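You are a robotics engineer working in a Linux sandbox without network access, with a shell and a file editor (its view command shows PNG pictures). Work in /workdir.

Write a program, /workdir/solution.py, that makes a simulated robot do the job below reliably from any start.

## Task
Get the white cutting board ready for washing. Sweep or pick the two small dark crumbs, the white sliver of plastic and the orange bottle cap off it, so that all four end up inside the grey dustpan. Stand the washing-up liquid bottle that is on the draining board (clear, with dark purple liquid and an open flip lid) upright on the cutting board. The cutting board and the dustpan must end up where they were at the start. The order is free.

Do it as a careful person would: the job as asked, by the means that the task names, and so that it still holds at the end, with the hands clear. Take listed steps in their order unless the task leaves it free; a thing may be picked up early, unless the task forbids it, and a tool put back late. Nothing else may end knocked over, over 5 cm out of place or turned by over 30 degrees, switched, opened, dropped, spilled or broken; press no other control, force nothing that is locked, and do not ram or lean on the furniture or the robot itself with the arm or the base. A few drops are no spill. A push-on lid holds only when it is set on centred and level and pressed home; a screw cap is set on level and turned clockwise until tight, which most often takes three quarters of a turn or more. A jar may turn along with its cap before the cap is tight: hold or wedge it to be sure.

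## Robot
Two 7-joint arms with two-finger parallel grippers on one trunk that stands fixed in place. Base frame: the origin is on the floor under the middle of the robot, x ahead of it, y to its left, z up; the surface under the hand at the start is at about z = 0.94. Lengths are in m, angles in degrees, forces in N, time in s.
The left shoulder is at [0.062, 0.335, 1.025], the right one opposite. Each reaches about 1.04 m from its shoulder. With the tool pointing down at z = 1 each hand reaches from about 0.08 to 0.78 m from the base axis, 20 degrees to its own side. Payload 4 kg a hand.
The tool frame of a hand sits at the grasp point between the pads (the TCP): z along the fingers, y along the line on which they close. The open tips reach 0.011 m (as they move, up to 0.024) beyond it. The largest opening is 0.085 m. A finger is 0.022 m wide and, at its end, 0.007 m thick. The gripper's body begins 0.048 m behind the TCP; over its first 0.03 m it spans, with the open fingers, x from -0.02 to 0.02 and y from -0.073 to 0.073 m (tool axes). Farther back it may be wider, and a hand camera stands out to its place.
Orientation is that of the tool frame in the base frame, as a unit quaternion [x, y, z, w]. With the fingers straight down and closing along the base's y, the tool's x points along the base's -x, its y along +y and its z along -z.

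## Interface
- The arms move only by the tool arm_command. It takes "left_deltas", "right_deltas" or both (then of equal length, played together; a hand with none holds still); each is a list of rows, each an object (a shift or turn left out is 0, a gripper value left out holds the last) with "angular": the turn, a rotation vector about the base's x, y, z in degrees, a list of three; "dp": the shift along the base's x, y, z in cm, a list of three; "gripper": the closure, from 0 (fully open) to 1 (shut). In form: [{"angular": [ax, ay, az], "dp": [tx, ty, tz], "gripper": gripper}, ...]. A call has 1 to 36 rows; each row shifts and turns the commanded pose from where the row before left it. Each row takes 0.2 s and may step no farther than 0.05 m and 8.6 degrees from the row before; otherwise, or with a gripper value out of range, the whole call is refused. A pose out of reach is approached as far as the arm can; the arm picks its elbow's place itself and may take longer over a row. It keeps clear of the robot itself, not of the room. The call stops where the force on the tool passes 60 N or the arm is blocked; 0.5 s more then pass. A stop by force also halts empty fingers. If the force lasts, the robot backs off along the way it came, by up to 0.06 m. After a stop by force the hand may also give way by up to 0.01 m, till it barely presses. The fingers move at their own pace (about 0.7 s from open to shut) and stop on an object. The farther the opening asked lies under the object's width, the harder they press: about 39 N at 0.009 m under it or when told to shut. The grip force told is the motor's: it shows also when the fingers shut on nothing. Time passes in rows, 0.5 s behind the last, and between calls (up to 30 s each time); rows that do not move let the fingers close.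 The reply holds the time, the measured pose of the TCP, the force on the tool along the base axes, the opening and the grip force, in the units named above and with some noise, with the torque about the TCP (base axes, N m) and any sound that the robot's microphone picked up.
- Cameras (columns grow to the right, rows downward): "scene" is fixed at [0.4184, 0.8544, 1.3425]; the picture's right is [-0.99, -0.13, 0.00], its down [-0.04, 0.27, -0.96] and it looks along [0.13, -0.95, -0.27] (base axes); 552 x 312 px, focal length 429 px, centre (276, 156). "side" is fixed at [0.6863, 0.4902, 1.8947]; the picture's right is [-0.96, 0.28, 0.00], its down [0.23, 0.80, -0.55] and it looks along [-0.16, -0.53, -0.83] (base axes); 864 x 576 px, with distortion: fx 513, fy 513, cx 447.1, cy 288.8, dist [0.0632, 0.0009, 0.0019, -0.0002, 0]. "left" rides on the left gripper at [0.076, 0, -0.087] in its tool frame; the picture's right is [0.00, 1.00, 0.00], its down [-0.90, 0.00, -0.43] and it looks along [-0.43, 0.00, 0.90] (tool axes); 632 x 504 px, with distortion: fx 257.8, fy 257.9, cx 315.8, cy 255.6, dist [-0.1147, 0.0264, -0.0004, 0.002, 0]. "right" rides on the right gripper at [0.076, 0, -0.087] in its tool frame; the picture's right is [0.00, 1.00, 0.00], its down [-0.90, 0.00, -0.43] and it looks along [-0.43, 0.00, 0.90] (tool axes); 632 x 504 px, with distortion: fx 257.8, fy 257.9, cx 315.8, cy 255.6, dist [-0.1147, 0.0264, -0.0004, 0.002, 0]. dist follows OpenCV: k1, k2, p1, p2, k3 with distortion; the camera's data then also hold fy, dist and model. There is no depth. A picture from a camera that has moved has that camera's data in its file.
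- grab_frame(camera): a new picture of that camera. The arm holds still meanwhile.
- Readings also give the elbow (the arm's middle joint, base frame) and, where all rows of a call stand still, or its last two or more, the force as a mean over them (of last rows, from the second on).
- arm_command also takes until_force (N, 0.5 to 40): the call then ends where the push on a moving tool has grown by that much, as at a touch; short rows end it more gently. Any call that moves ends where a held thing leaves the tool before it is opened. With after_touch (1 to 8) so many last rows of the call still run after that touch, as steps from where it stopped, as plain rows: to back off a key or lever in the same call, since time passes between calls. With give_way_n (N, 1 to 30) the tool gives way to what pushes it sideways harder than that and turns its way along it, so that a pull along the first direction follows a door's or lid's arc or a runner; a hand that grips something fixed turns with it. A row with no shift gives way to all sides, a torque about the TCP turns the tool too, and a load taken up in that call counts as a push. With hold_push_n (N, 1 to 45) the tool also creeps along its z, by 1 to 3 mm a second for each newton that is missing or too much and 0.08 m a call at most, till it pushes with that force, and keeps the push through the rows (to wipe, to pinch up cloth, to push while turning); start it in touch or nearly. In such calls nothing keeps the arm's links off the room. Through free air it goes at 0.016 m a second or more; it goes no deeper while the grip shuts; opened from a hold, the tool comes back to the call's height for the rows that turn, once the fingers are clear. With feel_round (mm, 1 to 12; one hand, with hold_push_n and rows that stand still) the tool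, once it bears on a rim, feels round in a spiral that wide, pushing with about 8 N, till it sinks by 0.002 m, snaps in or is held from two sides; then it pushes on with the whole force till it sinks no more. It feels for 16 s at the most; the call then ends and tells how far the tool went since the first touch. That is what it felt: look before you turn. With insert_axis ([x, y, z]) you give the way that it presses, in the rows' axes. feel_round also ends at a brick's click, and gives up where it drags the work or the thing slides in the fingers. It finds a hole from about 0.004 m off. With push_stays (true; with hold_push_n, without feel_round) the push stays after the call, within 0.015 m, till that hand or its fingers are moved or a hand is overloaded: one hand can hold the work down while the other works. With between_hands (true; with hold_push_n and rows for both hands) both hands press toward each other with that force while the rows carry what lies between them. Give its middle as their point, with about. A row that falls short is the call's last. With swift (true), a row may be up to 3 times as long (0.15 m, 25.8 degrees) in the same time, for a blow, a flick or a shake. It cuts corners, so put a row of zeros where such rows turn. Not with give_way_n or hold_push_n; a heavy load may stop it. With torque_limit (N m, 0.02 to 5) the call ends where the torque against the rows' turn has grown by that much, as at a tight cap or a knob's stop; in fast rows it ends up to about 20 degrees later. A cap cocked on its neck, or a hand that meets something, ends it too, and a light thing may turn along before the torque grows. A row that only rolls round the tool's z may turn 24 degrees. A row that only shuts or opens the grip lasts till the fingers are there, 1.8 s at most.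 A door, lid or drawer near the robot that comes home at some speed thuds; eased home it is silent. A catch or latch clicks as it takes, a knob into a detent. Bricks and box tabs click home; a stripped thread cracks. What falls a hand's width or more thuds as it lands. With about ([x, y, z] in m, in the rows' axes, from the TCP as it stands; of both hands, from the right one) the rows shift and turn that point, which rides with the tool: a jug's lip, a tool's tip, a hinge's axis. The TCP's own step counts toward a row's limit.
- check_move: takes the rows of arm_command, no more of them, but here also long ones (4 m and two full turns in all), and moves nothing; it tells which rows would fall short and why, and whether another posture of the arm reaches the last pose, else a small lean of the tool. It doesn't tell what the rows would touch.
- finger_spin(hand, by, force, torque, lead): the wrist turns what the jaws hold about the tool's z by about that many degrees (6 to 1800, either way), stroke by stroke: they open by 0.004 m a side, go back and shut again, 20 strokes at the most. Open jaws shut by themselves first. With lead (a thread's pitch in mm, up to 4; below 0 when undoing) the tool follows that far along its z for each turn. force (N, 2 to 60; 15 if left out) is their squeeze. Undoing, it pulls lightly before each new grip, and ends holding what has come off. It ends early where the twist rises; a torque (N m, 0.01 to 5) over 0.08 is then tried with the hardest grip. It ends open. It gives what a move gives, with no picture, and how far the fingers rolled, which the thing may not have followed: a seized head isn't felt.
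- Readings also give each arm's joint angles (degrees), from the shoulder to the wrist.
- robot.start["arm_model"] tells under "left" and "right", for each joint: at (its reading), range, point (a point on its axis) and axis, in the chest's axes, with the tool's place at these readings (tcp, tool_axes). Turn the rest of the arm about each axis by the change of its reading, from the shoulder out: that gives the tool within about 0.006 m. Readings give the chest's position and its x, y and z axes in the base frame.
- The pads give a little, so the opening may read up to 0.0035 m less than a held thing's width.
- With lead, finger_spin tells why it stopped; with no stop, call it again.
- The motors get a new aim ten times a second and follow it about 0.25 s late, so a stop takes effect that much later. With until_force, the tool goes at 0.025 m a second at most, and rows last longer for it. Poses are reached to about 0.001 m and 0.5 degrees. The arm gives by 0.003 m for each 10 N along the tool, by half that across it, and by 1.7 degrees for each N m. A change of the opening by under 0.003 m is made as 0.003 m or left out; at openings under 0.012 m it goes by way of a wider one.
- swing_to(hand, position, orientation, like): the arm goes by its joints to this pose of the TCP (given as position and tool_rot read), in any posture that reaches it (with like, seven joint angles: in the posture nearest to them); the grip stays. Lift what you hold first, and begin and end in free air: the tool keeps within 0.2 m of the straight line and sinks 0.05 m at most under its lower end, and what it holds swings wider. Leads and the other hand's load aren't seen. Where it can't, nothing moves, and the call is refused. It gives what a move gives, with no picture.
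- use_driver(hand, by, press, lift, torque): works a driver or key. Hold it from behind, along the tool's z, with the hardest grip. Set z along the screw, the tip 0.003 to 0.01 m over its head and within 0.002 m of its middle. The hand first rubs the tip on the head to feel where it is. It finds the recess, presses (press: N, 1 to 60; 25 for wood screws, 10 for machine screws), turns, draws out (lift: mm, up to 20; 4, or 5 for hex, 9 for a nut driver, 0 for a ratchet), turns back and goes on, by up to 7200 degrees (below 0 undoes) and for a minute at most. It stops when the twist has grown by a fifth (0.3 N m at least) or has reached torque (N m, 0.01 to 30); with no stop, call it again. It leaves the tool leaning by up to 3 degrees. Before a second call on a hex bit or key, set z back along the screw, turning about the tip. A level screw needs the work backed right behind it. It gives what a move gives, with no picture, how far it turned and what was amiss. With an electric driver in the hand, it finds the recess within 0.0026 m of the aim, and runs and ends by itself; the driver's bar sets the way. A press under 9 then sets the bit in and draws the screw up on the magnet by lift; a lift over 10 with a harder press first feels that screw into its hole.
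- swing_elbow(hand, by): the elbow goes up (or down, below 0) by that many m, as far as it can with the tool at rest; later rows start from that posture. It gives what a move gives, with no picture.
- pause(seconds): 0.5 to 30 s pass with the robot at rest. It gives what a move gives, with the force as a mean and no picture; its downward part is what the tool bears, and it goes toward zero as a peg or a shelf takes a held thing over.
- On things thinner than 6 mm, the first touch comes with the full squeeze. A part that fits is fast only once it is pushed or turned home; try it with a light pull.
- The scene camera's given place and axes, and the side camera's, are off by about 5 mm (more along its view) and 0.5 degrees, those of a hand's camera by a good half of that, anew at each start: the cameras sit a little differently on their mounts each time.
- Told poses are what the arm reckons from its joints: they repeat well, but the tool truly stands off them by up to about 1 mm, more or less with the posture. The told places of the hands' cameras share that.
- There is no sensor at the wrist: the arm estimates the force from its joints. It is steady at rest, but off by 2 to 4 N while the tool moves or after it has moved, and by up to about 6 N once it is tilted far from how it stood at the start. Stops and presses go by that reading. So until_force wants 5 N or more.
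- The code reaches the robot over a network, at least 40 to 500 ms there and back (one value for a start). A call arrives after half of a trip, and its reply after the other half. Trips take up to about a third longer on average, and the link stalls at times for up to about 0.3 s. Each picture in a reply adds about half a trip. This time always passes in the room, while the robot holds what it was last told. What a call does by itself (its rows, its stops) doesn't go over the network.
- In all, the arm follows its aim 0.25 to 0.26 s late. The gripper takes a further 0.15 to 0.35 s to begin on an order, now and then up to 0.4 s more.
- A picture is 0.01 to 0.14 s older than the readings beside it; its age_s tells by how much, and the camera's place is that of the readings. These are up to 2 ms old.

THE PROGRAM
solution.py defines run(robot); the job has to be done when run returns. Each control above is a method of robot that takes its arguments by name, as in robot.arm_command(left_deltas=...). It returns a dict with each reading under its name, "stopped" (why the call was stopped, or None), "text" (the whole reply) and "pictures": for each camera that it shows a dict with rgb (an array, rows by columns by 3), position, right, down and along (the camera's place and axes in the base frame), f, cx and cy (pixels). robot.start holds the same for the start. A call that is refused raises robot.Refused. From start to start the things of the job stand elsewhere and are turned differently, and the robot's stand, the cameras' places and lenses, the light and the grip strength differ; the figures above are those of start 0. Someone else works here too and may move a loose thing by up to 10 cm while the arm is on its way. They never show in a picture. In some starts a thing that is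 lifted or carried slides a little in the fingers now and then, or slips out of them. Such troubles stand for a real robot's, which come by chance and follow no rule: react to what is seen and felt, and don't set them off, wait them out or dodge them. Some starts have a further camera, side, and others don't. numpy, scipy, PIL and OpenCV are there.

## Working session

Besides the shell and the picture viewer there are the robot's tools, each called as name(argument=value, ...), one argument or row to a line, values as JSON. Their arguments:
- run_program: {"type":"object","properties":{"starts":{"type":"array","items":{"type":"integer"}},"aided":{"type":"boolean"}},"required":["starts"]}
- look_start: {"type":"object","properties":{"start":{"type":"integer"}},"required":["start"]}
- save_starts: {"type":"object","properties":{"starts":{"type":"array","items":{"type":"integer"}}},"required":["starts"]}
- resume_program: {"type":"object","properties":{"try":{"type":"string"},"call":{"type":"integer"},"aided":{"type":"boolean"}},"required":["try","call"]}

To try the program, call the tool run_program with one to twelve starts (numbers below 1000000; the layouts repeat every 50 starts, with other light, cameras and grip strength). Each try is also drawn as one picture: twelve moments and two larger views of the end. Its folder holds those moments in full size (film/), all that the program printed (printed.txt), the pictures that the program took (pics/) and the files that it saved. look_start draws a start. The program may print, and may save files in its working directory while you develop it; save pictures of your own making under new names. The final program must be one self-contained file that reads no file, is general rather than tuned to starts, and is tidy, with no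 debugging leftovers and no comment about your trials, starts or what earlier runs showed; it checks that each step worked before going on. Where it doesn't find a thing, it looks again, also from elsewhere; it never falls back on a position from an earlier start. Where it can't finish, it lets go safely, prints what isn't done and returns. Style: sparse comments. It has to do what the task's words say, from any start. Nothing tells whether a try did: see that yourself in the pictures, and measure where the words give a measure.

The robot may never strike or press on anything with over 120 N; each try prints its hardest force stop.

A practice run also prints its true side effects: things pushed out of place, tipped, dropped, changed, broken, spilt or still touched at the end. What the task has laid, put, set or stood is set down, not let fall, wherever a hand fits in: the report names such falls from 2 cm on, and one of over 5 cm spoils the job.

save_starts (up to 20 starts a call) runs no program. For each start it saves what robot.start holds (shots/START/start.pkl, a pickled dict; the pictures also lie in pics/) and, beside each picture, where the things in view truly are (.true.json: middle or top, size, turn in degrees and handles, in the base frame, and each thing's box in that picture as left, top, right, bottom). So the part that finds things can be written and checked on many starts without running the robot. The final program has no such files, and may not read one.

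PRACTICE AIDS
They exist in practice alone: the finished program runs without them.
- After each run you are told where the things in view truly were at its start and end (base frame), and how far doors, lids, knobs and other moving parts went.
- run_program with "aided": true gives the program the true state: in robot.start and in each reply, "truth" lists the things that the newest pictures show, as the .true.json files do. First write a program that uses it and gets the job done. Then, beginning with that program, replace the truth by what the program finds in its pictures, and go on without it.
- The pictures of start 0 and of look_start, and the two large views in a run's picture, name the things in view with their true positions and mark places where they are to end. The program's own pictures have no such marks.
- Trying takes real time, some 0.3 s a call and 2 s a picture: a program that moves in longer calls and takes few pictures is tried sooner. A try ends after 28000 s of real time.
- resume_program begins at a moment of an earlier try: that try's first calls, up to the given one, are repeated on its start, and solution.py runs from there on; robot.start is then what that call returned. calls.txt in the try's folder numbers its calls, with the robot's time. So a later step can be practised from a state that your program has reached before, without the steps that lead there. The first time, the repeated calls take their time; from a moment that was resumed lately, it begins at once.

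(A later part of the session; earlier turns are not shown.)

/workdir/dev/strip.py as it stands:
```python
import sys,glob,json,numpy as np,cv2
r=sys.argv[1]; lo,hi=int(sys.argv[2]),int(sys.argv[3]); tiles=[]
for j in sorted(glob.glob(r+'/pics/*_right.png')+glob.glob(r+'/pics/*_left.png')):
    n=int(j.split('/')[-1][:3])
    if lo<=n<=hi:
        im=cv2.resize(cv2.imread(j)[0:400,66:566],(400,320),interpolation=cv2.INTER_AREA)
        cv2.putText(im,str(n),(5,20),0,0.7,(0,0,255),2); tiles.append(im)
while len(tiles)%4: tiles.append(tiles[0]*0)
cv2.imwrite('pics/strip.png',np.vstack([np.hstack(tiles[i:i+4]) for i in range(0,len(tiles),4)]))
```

View /workdir/pics/strip430.png

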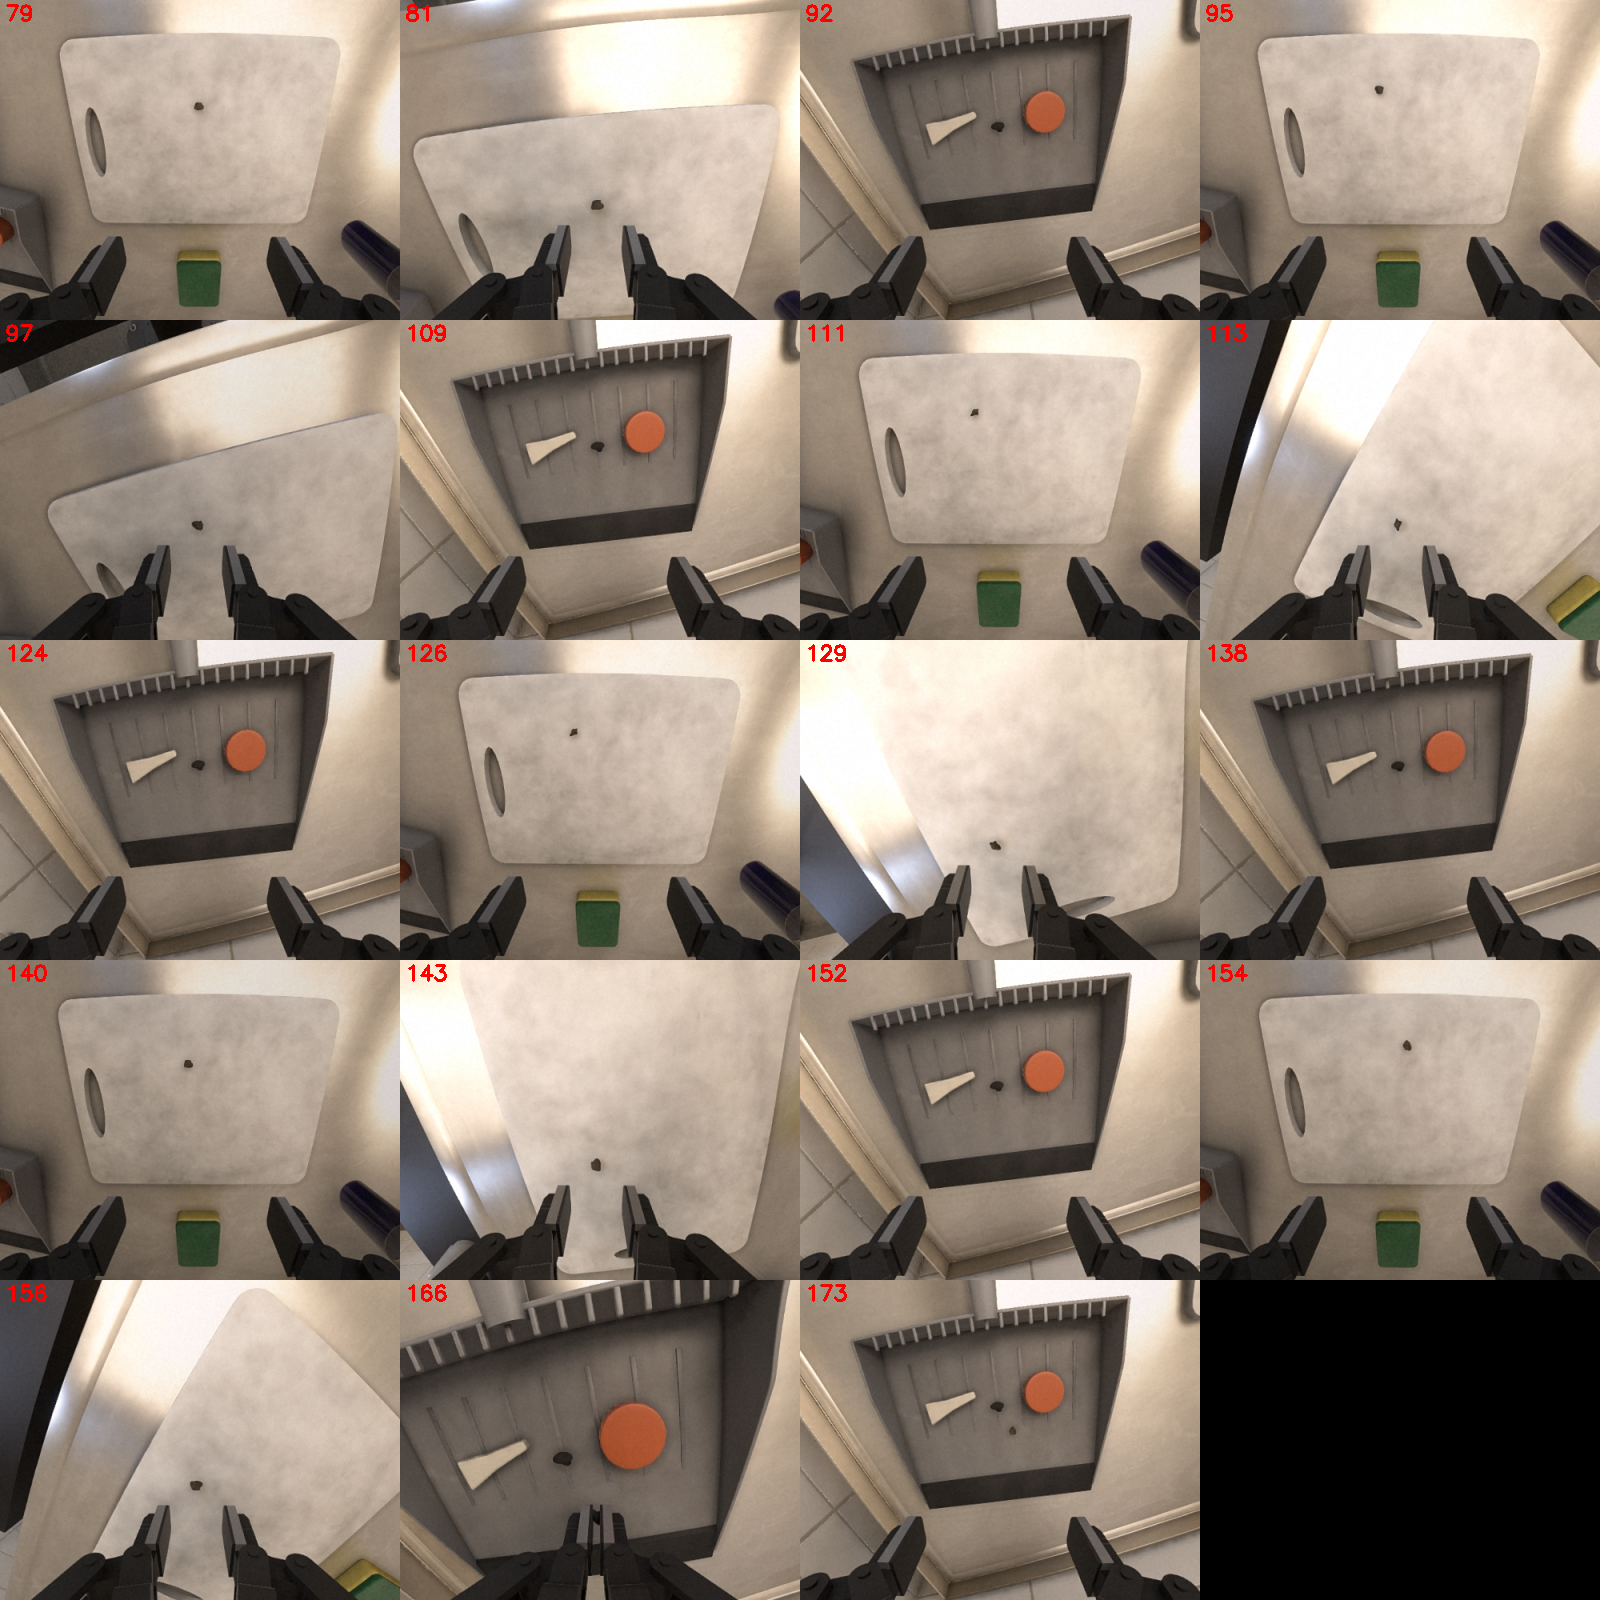

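View /workdir/pics/strip48.png

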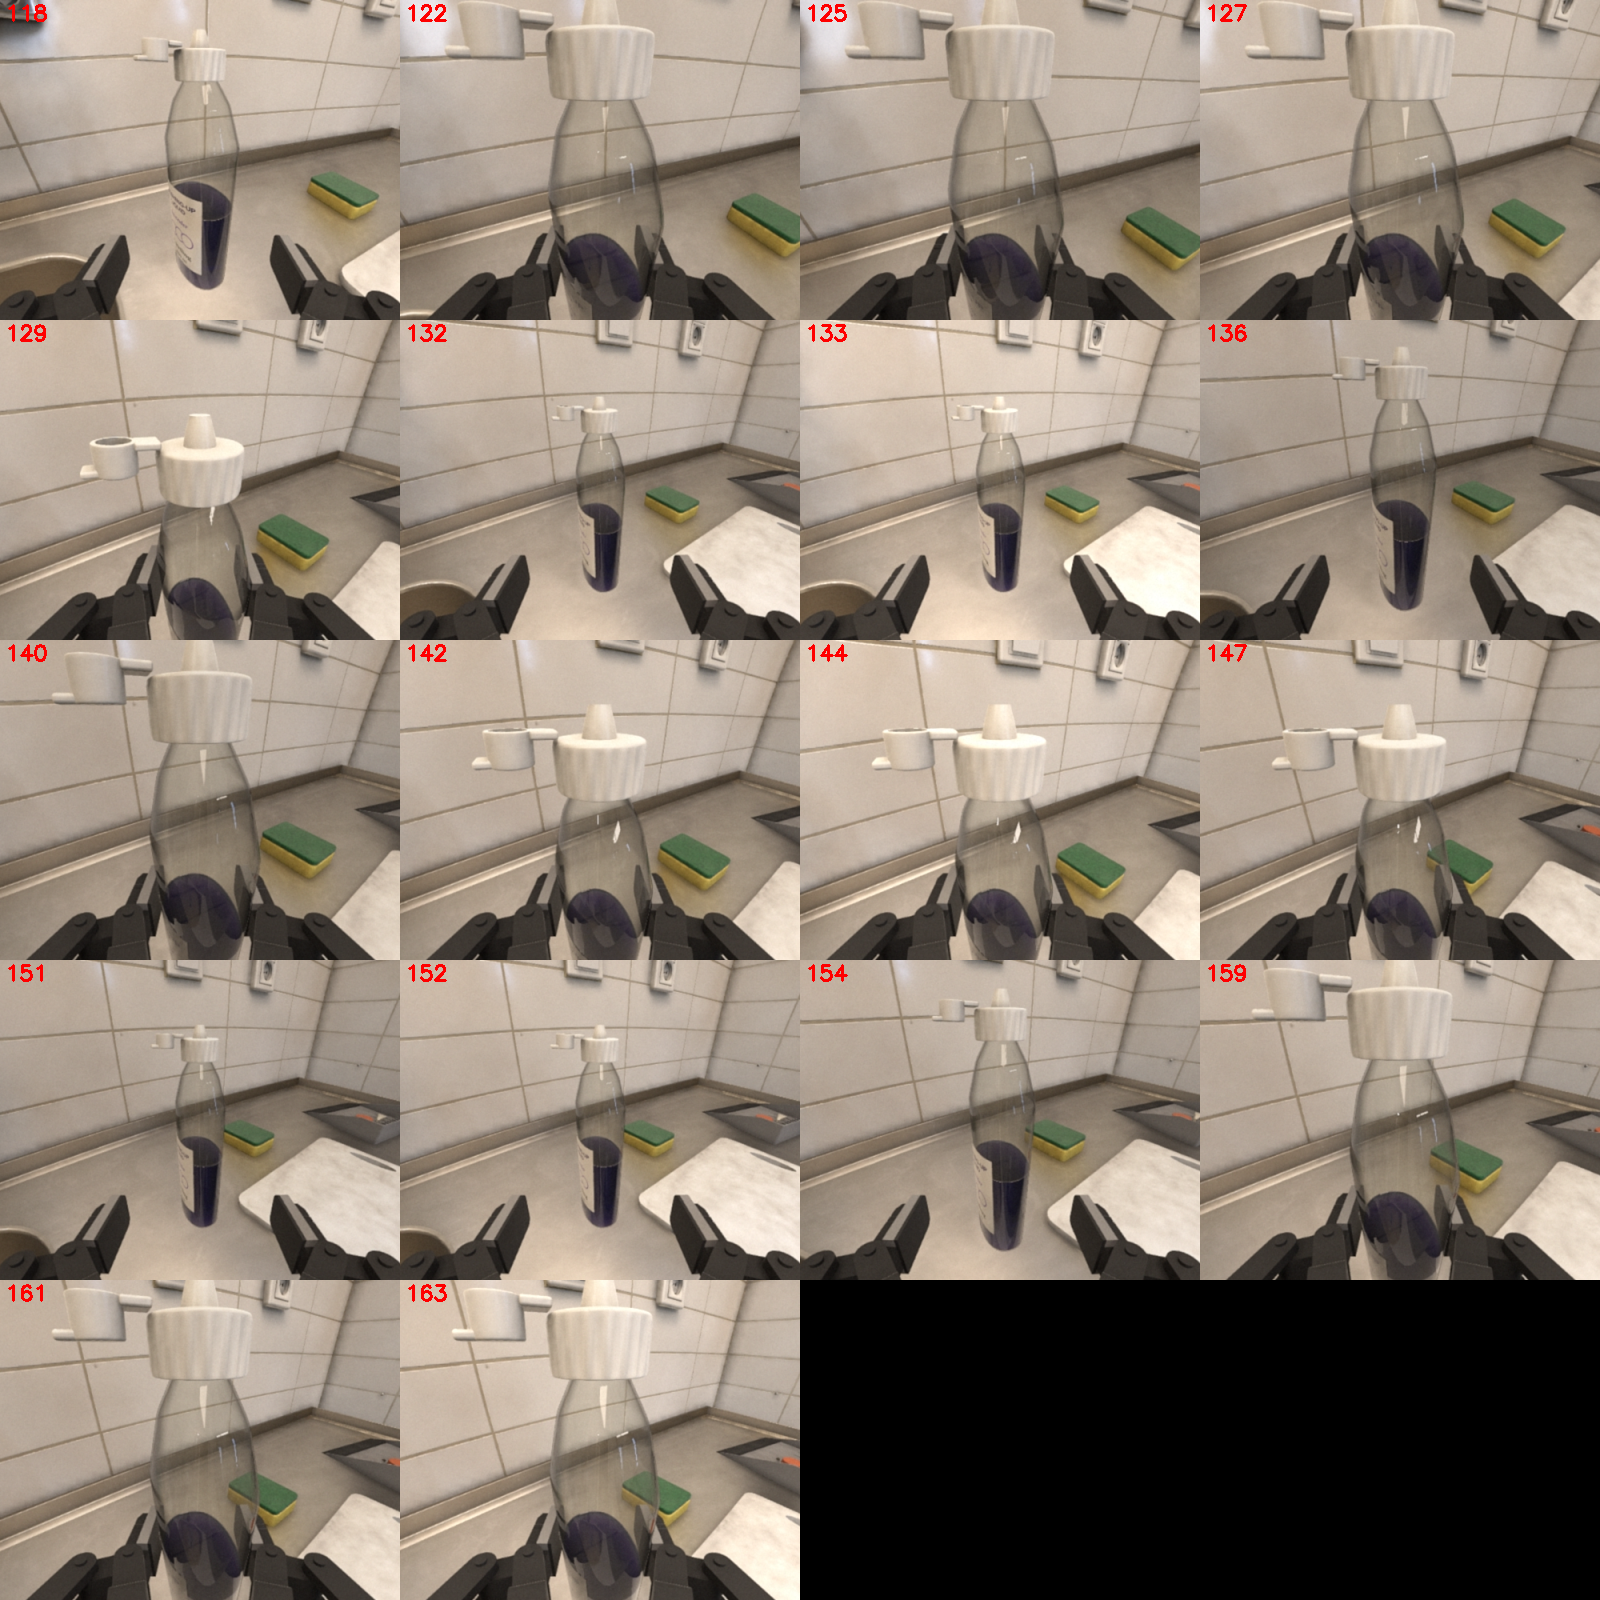

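```bash
cd /workdir && cat > dev/slides.py <<'EOF'
import sys,glob,json,numpy as np,cv2
sys.path.insert(0,'.')
rows=[]
for r in sorted(glob.glob('runs/029_*'))+sorted(glob.glob('runs/030_*')):
    seq=''.join('g' if l.split()[3]=='grab_frame' else ('S' if l.split()[3]=='swing_to' else 'a') for l in open(r+'/calls.txt'))
    pics=sorted(p for p in glob.glob(r+'/pics/*.png') if int(p.split('/')[-1][:3])>0)
    n0=seq[:seq.index('SS')].count('g')
    b=pics[n0:]
    first,last=b[3],b[-2]
    t=[]
    for p in (first,last):
        im=cv2.resize(cv2.imread(p)[0:400,166:466],(150,200),interpolation=cv2.INTER_AREA)
        t.append(im)
    im=np.hstack(t); cv2.putText(im,r[14:],(5,190),0,0.7,(0,0,255),2); rows.append(im)
while len(rows)%6: rows.append(rows[0]*0)
cv2.imwrite('pics/slides.png',np.vstack([np.hstack(rows[i:i+6]) for i in range(0,len(rows),6)]))
EOF
python dev/slides.py; python dev/strip.py runs/030_start47 132 151 && cp pics/strip.png pics/strip47b.png; ls runs/029_start411/pics/*.png | xargs -n1 basename | tr '\n' ' '; python dev/strip.py runs/029_start411 12 135 && cp pics/strip.png pics/strip411.png
```

```text
000_left.png 000_right.png 000_scene.png 000_side.png 003_left.png 007_right.png 010_right.png 012_right.png 015_right.png 017_right.png 027_right.png 030_right.png 033_right.png 041_right.png 050_right.png 052_right.png 055_right.png 066_right.png 069_right.png 071_right.png 074_right.png 082_right.png 090_right.png 092_right.png 095_right.png 101_left.png 108_left.png 111_left.png 113_left.png 117_left.png 120_left.png 123_left.png 124_left.png 126_left.png 131_left.png 133_left.png 135_left.png 137_left.png 139_left.png 141_left.png 144_left.png 146_left.png 148_left.png 150_left.png 152_left.png 154_left.png 156_left.png 158_left.png 161_left.png 163_left.png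 165_left.png 167_left.png 172_left.png 
```

View /workdir/pics/slides.png

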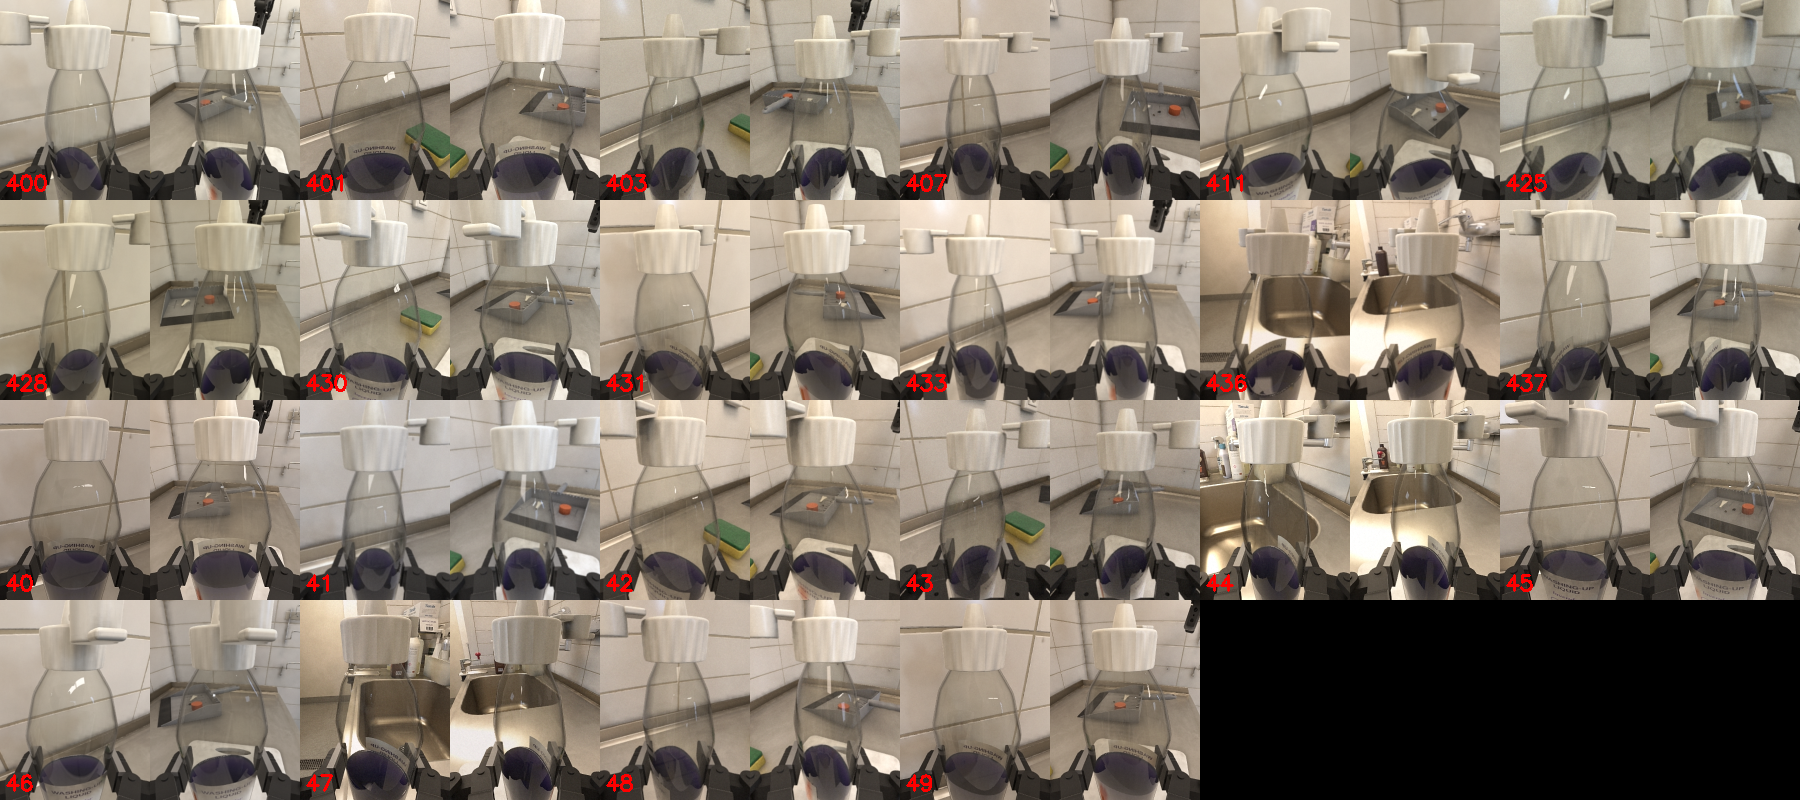

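View /workdir/pics/strip47b.png

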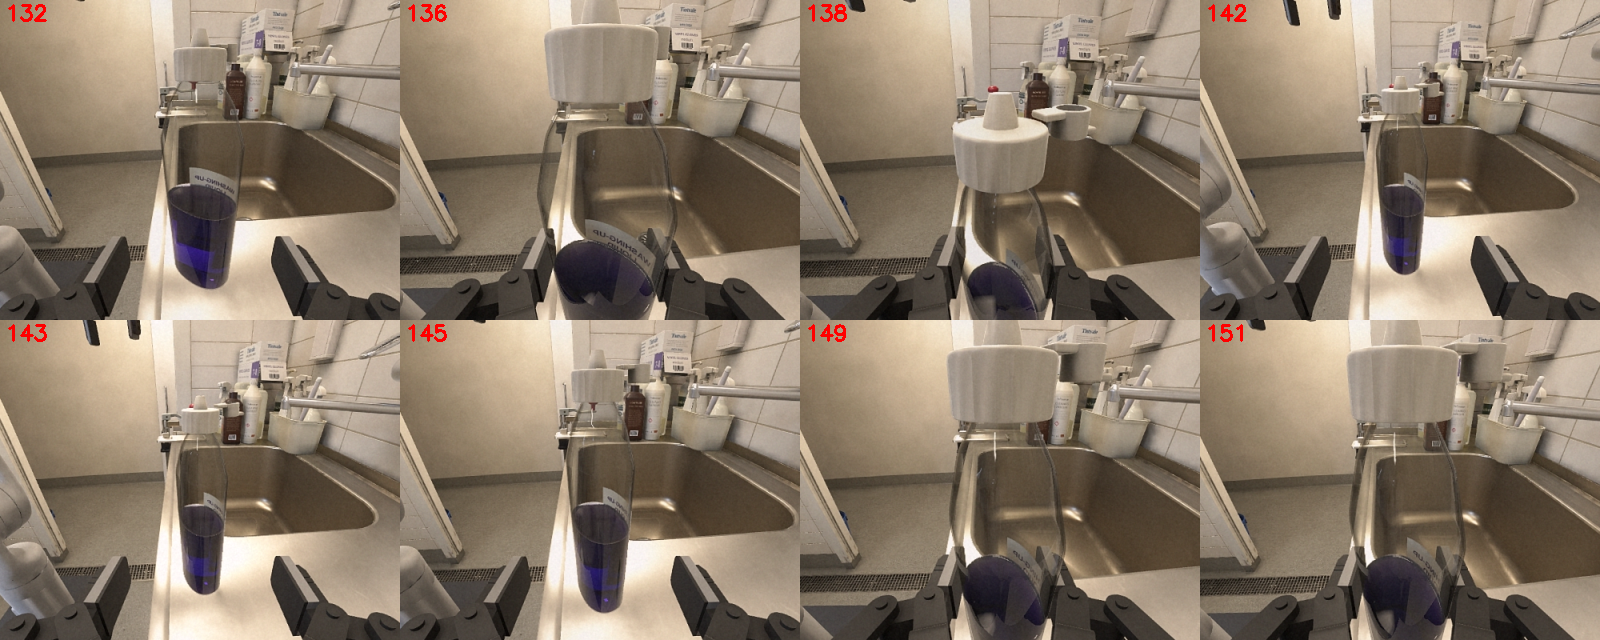

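View /workdir/pics/strip411.png

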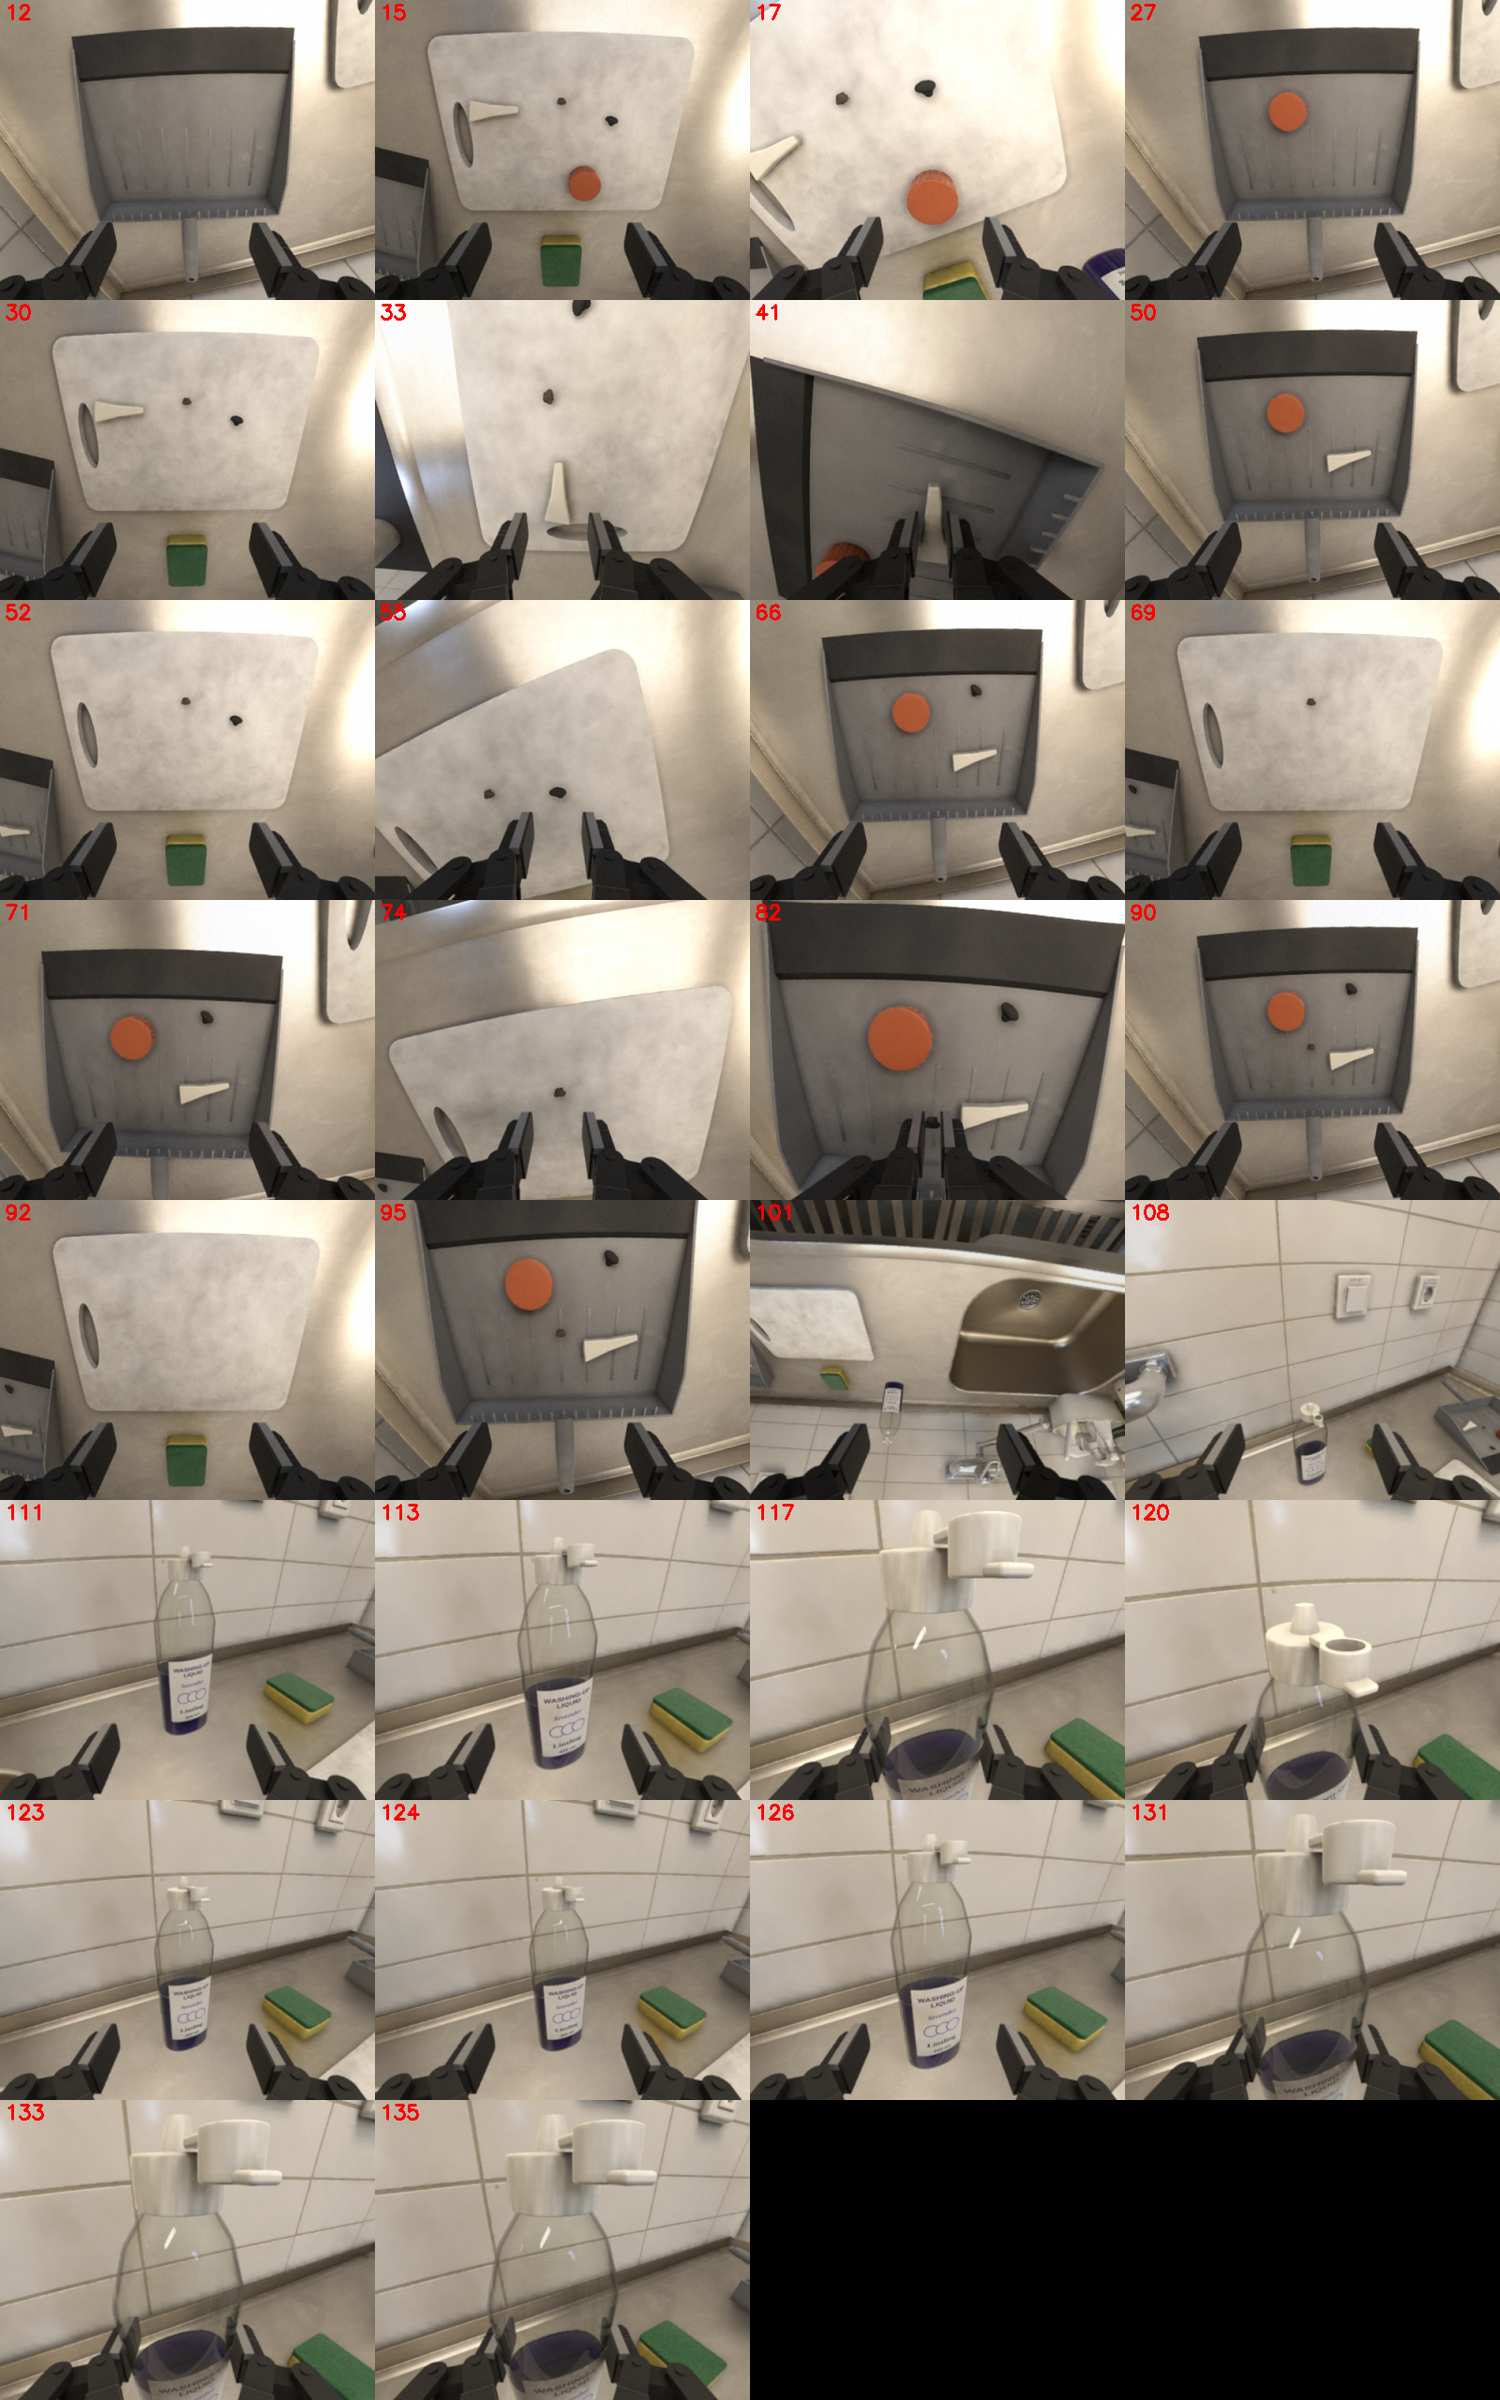

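```bash
cd /workdir && cmp solution.py runs/030_start49/solution.py && echo "same as tried"; grep -nE "^(import|from) " solution.py; grep -nE "open\(|truth|imwrite|pickle|np\.(save|load)|print\(" solution.py; grep -n "#" solution.py | grep -v -- "-----"
```

```text
same as tried
2:from collections import namedtuple
3:from contextlib import suppress
4:from itertools import product
6:import cv2
7:import numpy as np
8:from scipy import ndimage
9:from scipy.optimize import minimize
10:from scipy.spatial.transform import Rotation
1229:                print(f'Not done: the {name} is not where it was.')
1231:            print(f'Not done: a {kind} is not seen in the dustpan.')
1233:            print('Not done: the bottle is not seen standing on the cutting board.')
1242:            print('Trouble:', trouble)
230:Item = namedtuple('Item', 'kind xy yaw width score')  # yaw and width: the line to close the fingers on
393:        # The label may hide all but the liquid's top or its foot, so the patch can lie at any height.
447:TIP = 0.024  # top-down moves steer this point, where the shut fingers end
712:SQUEEZES = {'cap': 0.007, 'sliver': 0.008, 'crumb': 0.0055}  # crumbs break under the full squeeze
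714:HIGHEST = {'cap': 0.014, 'sliver': 0.005, 'crumb': 0.0045}  # for the finger tips, over what the thing lies on
716:TURNS = (0, 90, 45, -45, 0, 90, 60, -60, 20, -75, 75, -20)  # of the fingers round a crumb, try by try
961:            # The lowest finger edge pushes: the inside of the rear finger, or the outside of the shut pair.
1007:        clearance = max(HEIGHTS[item.kind] + 0.005, 0.016)  # enough for a thing that slides down to the finger tips
```

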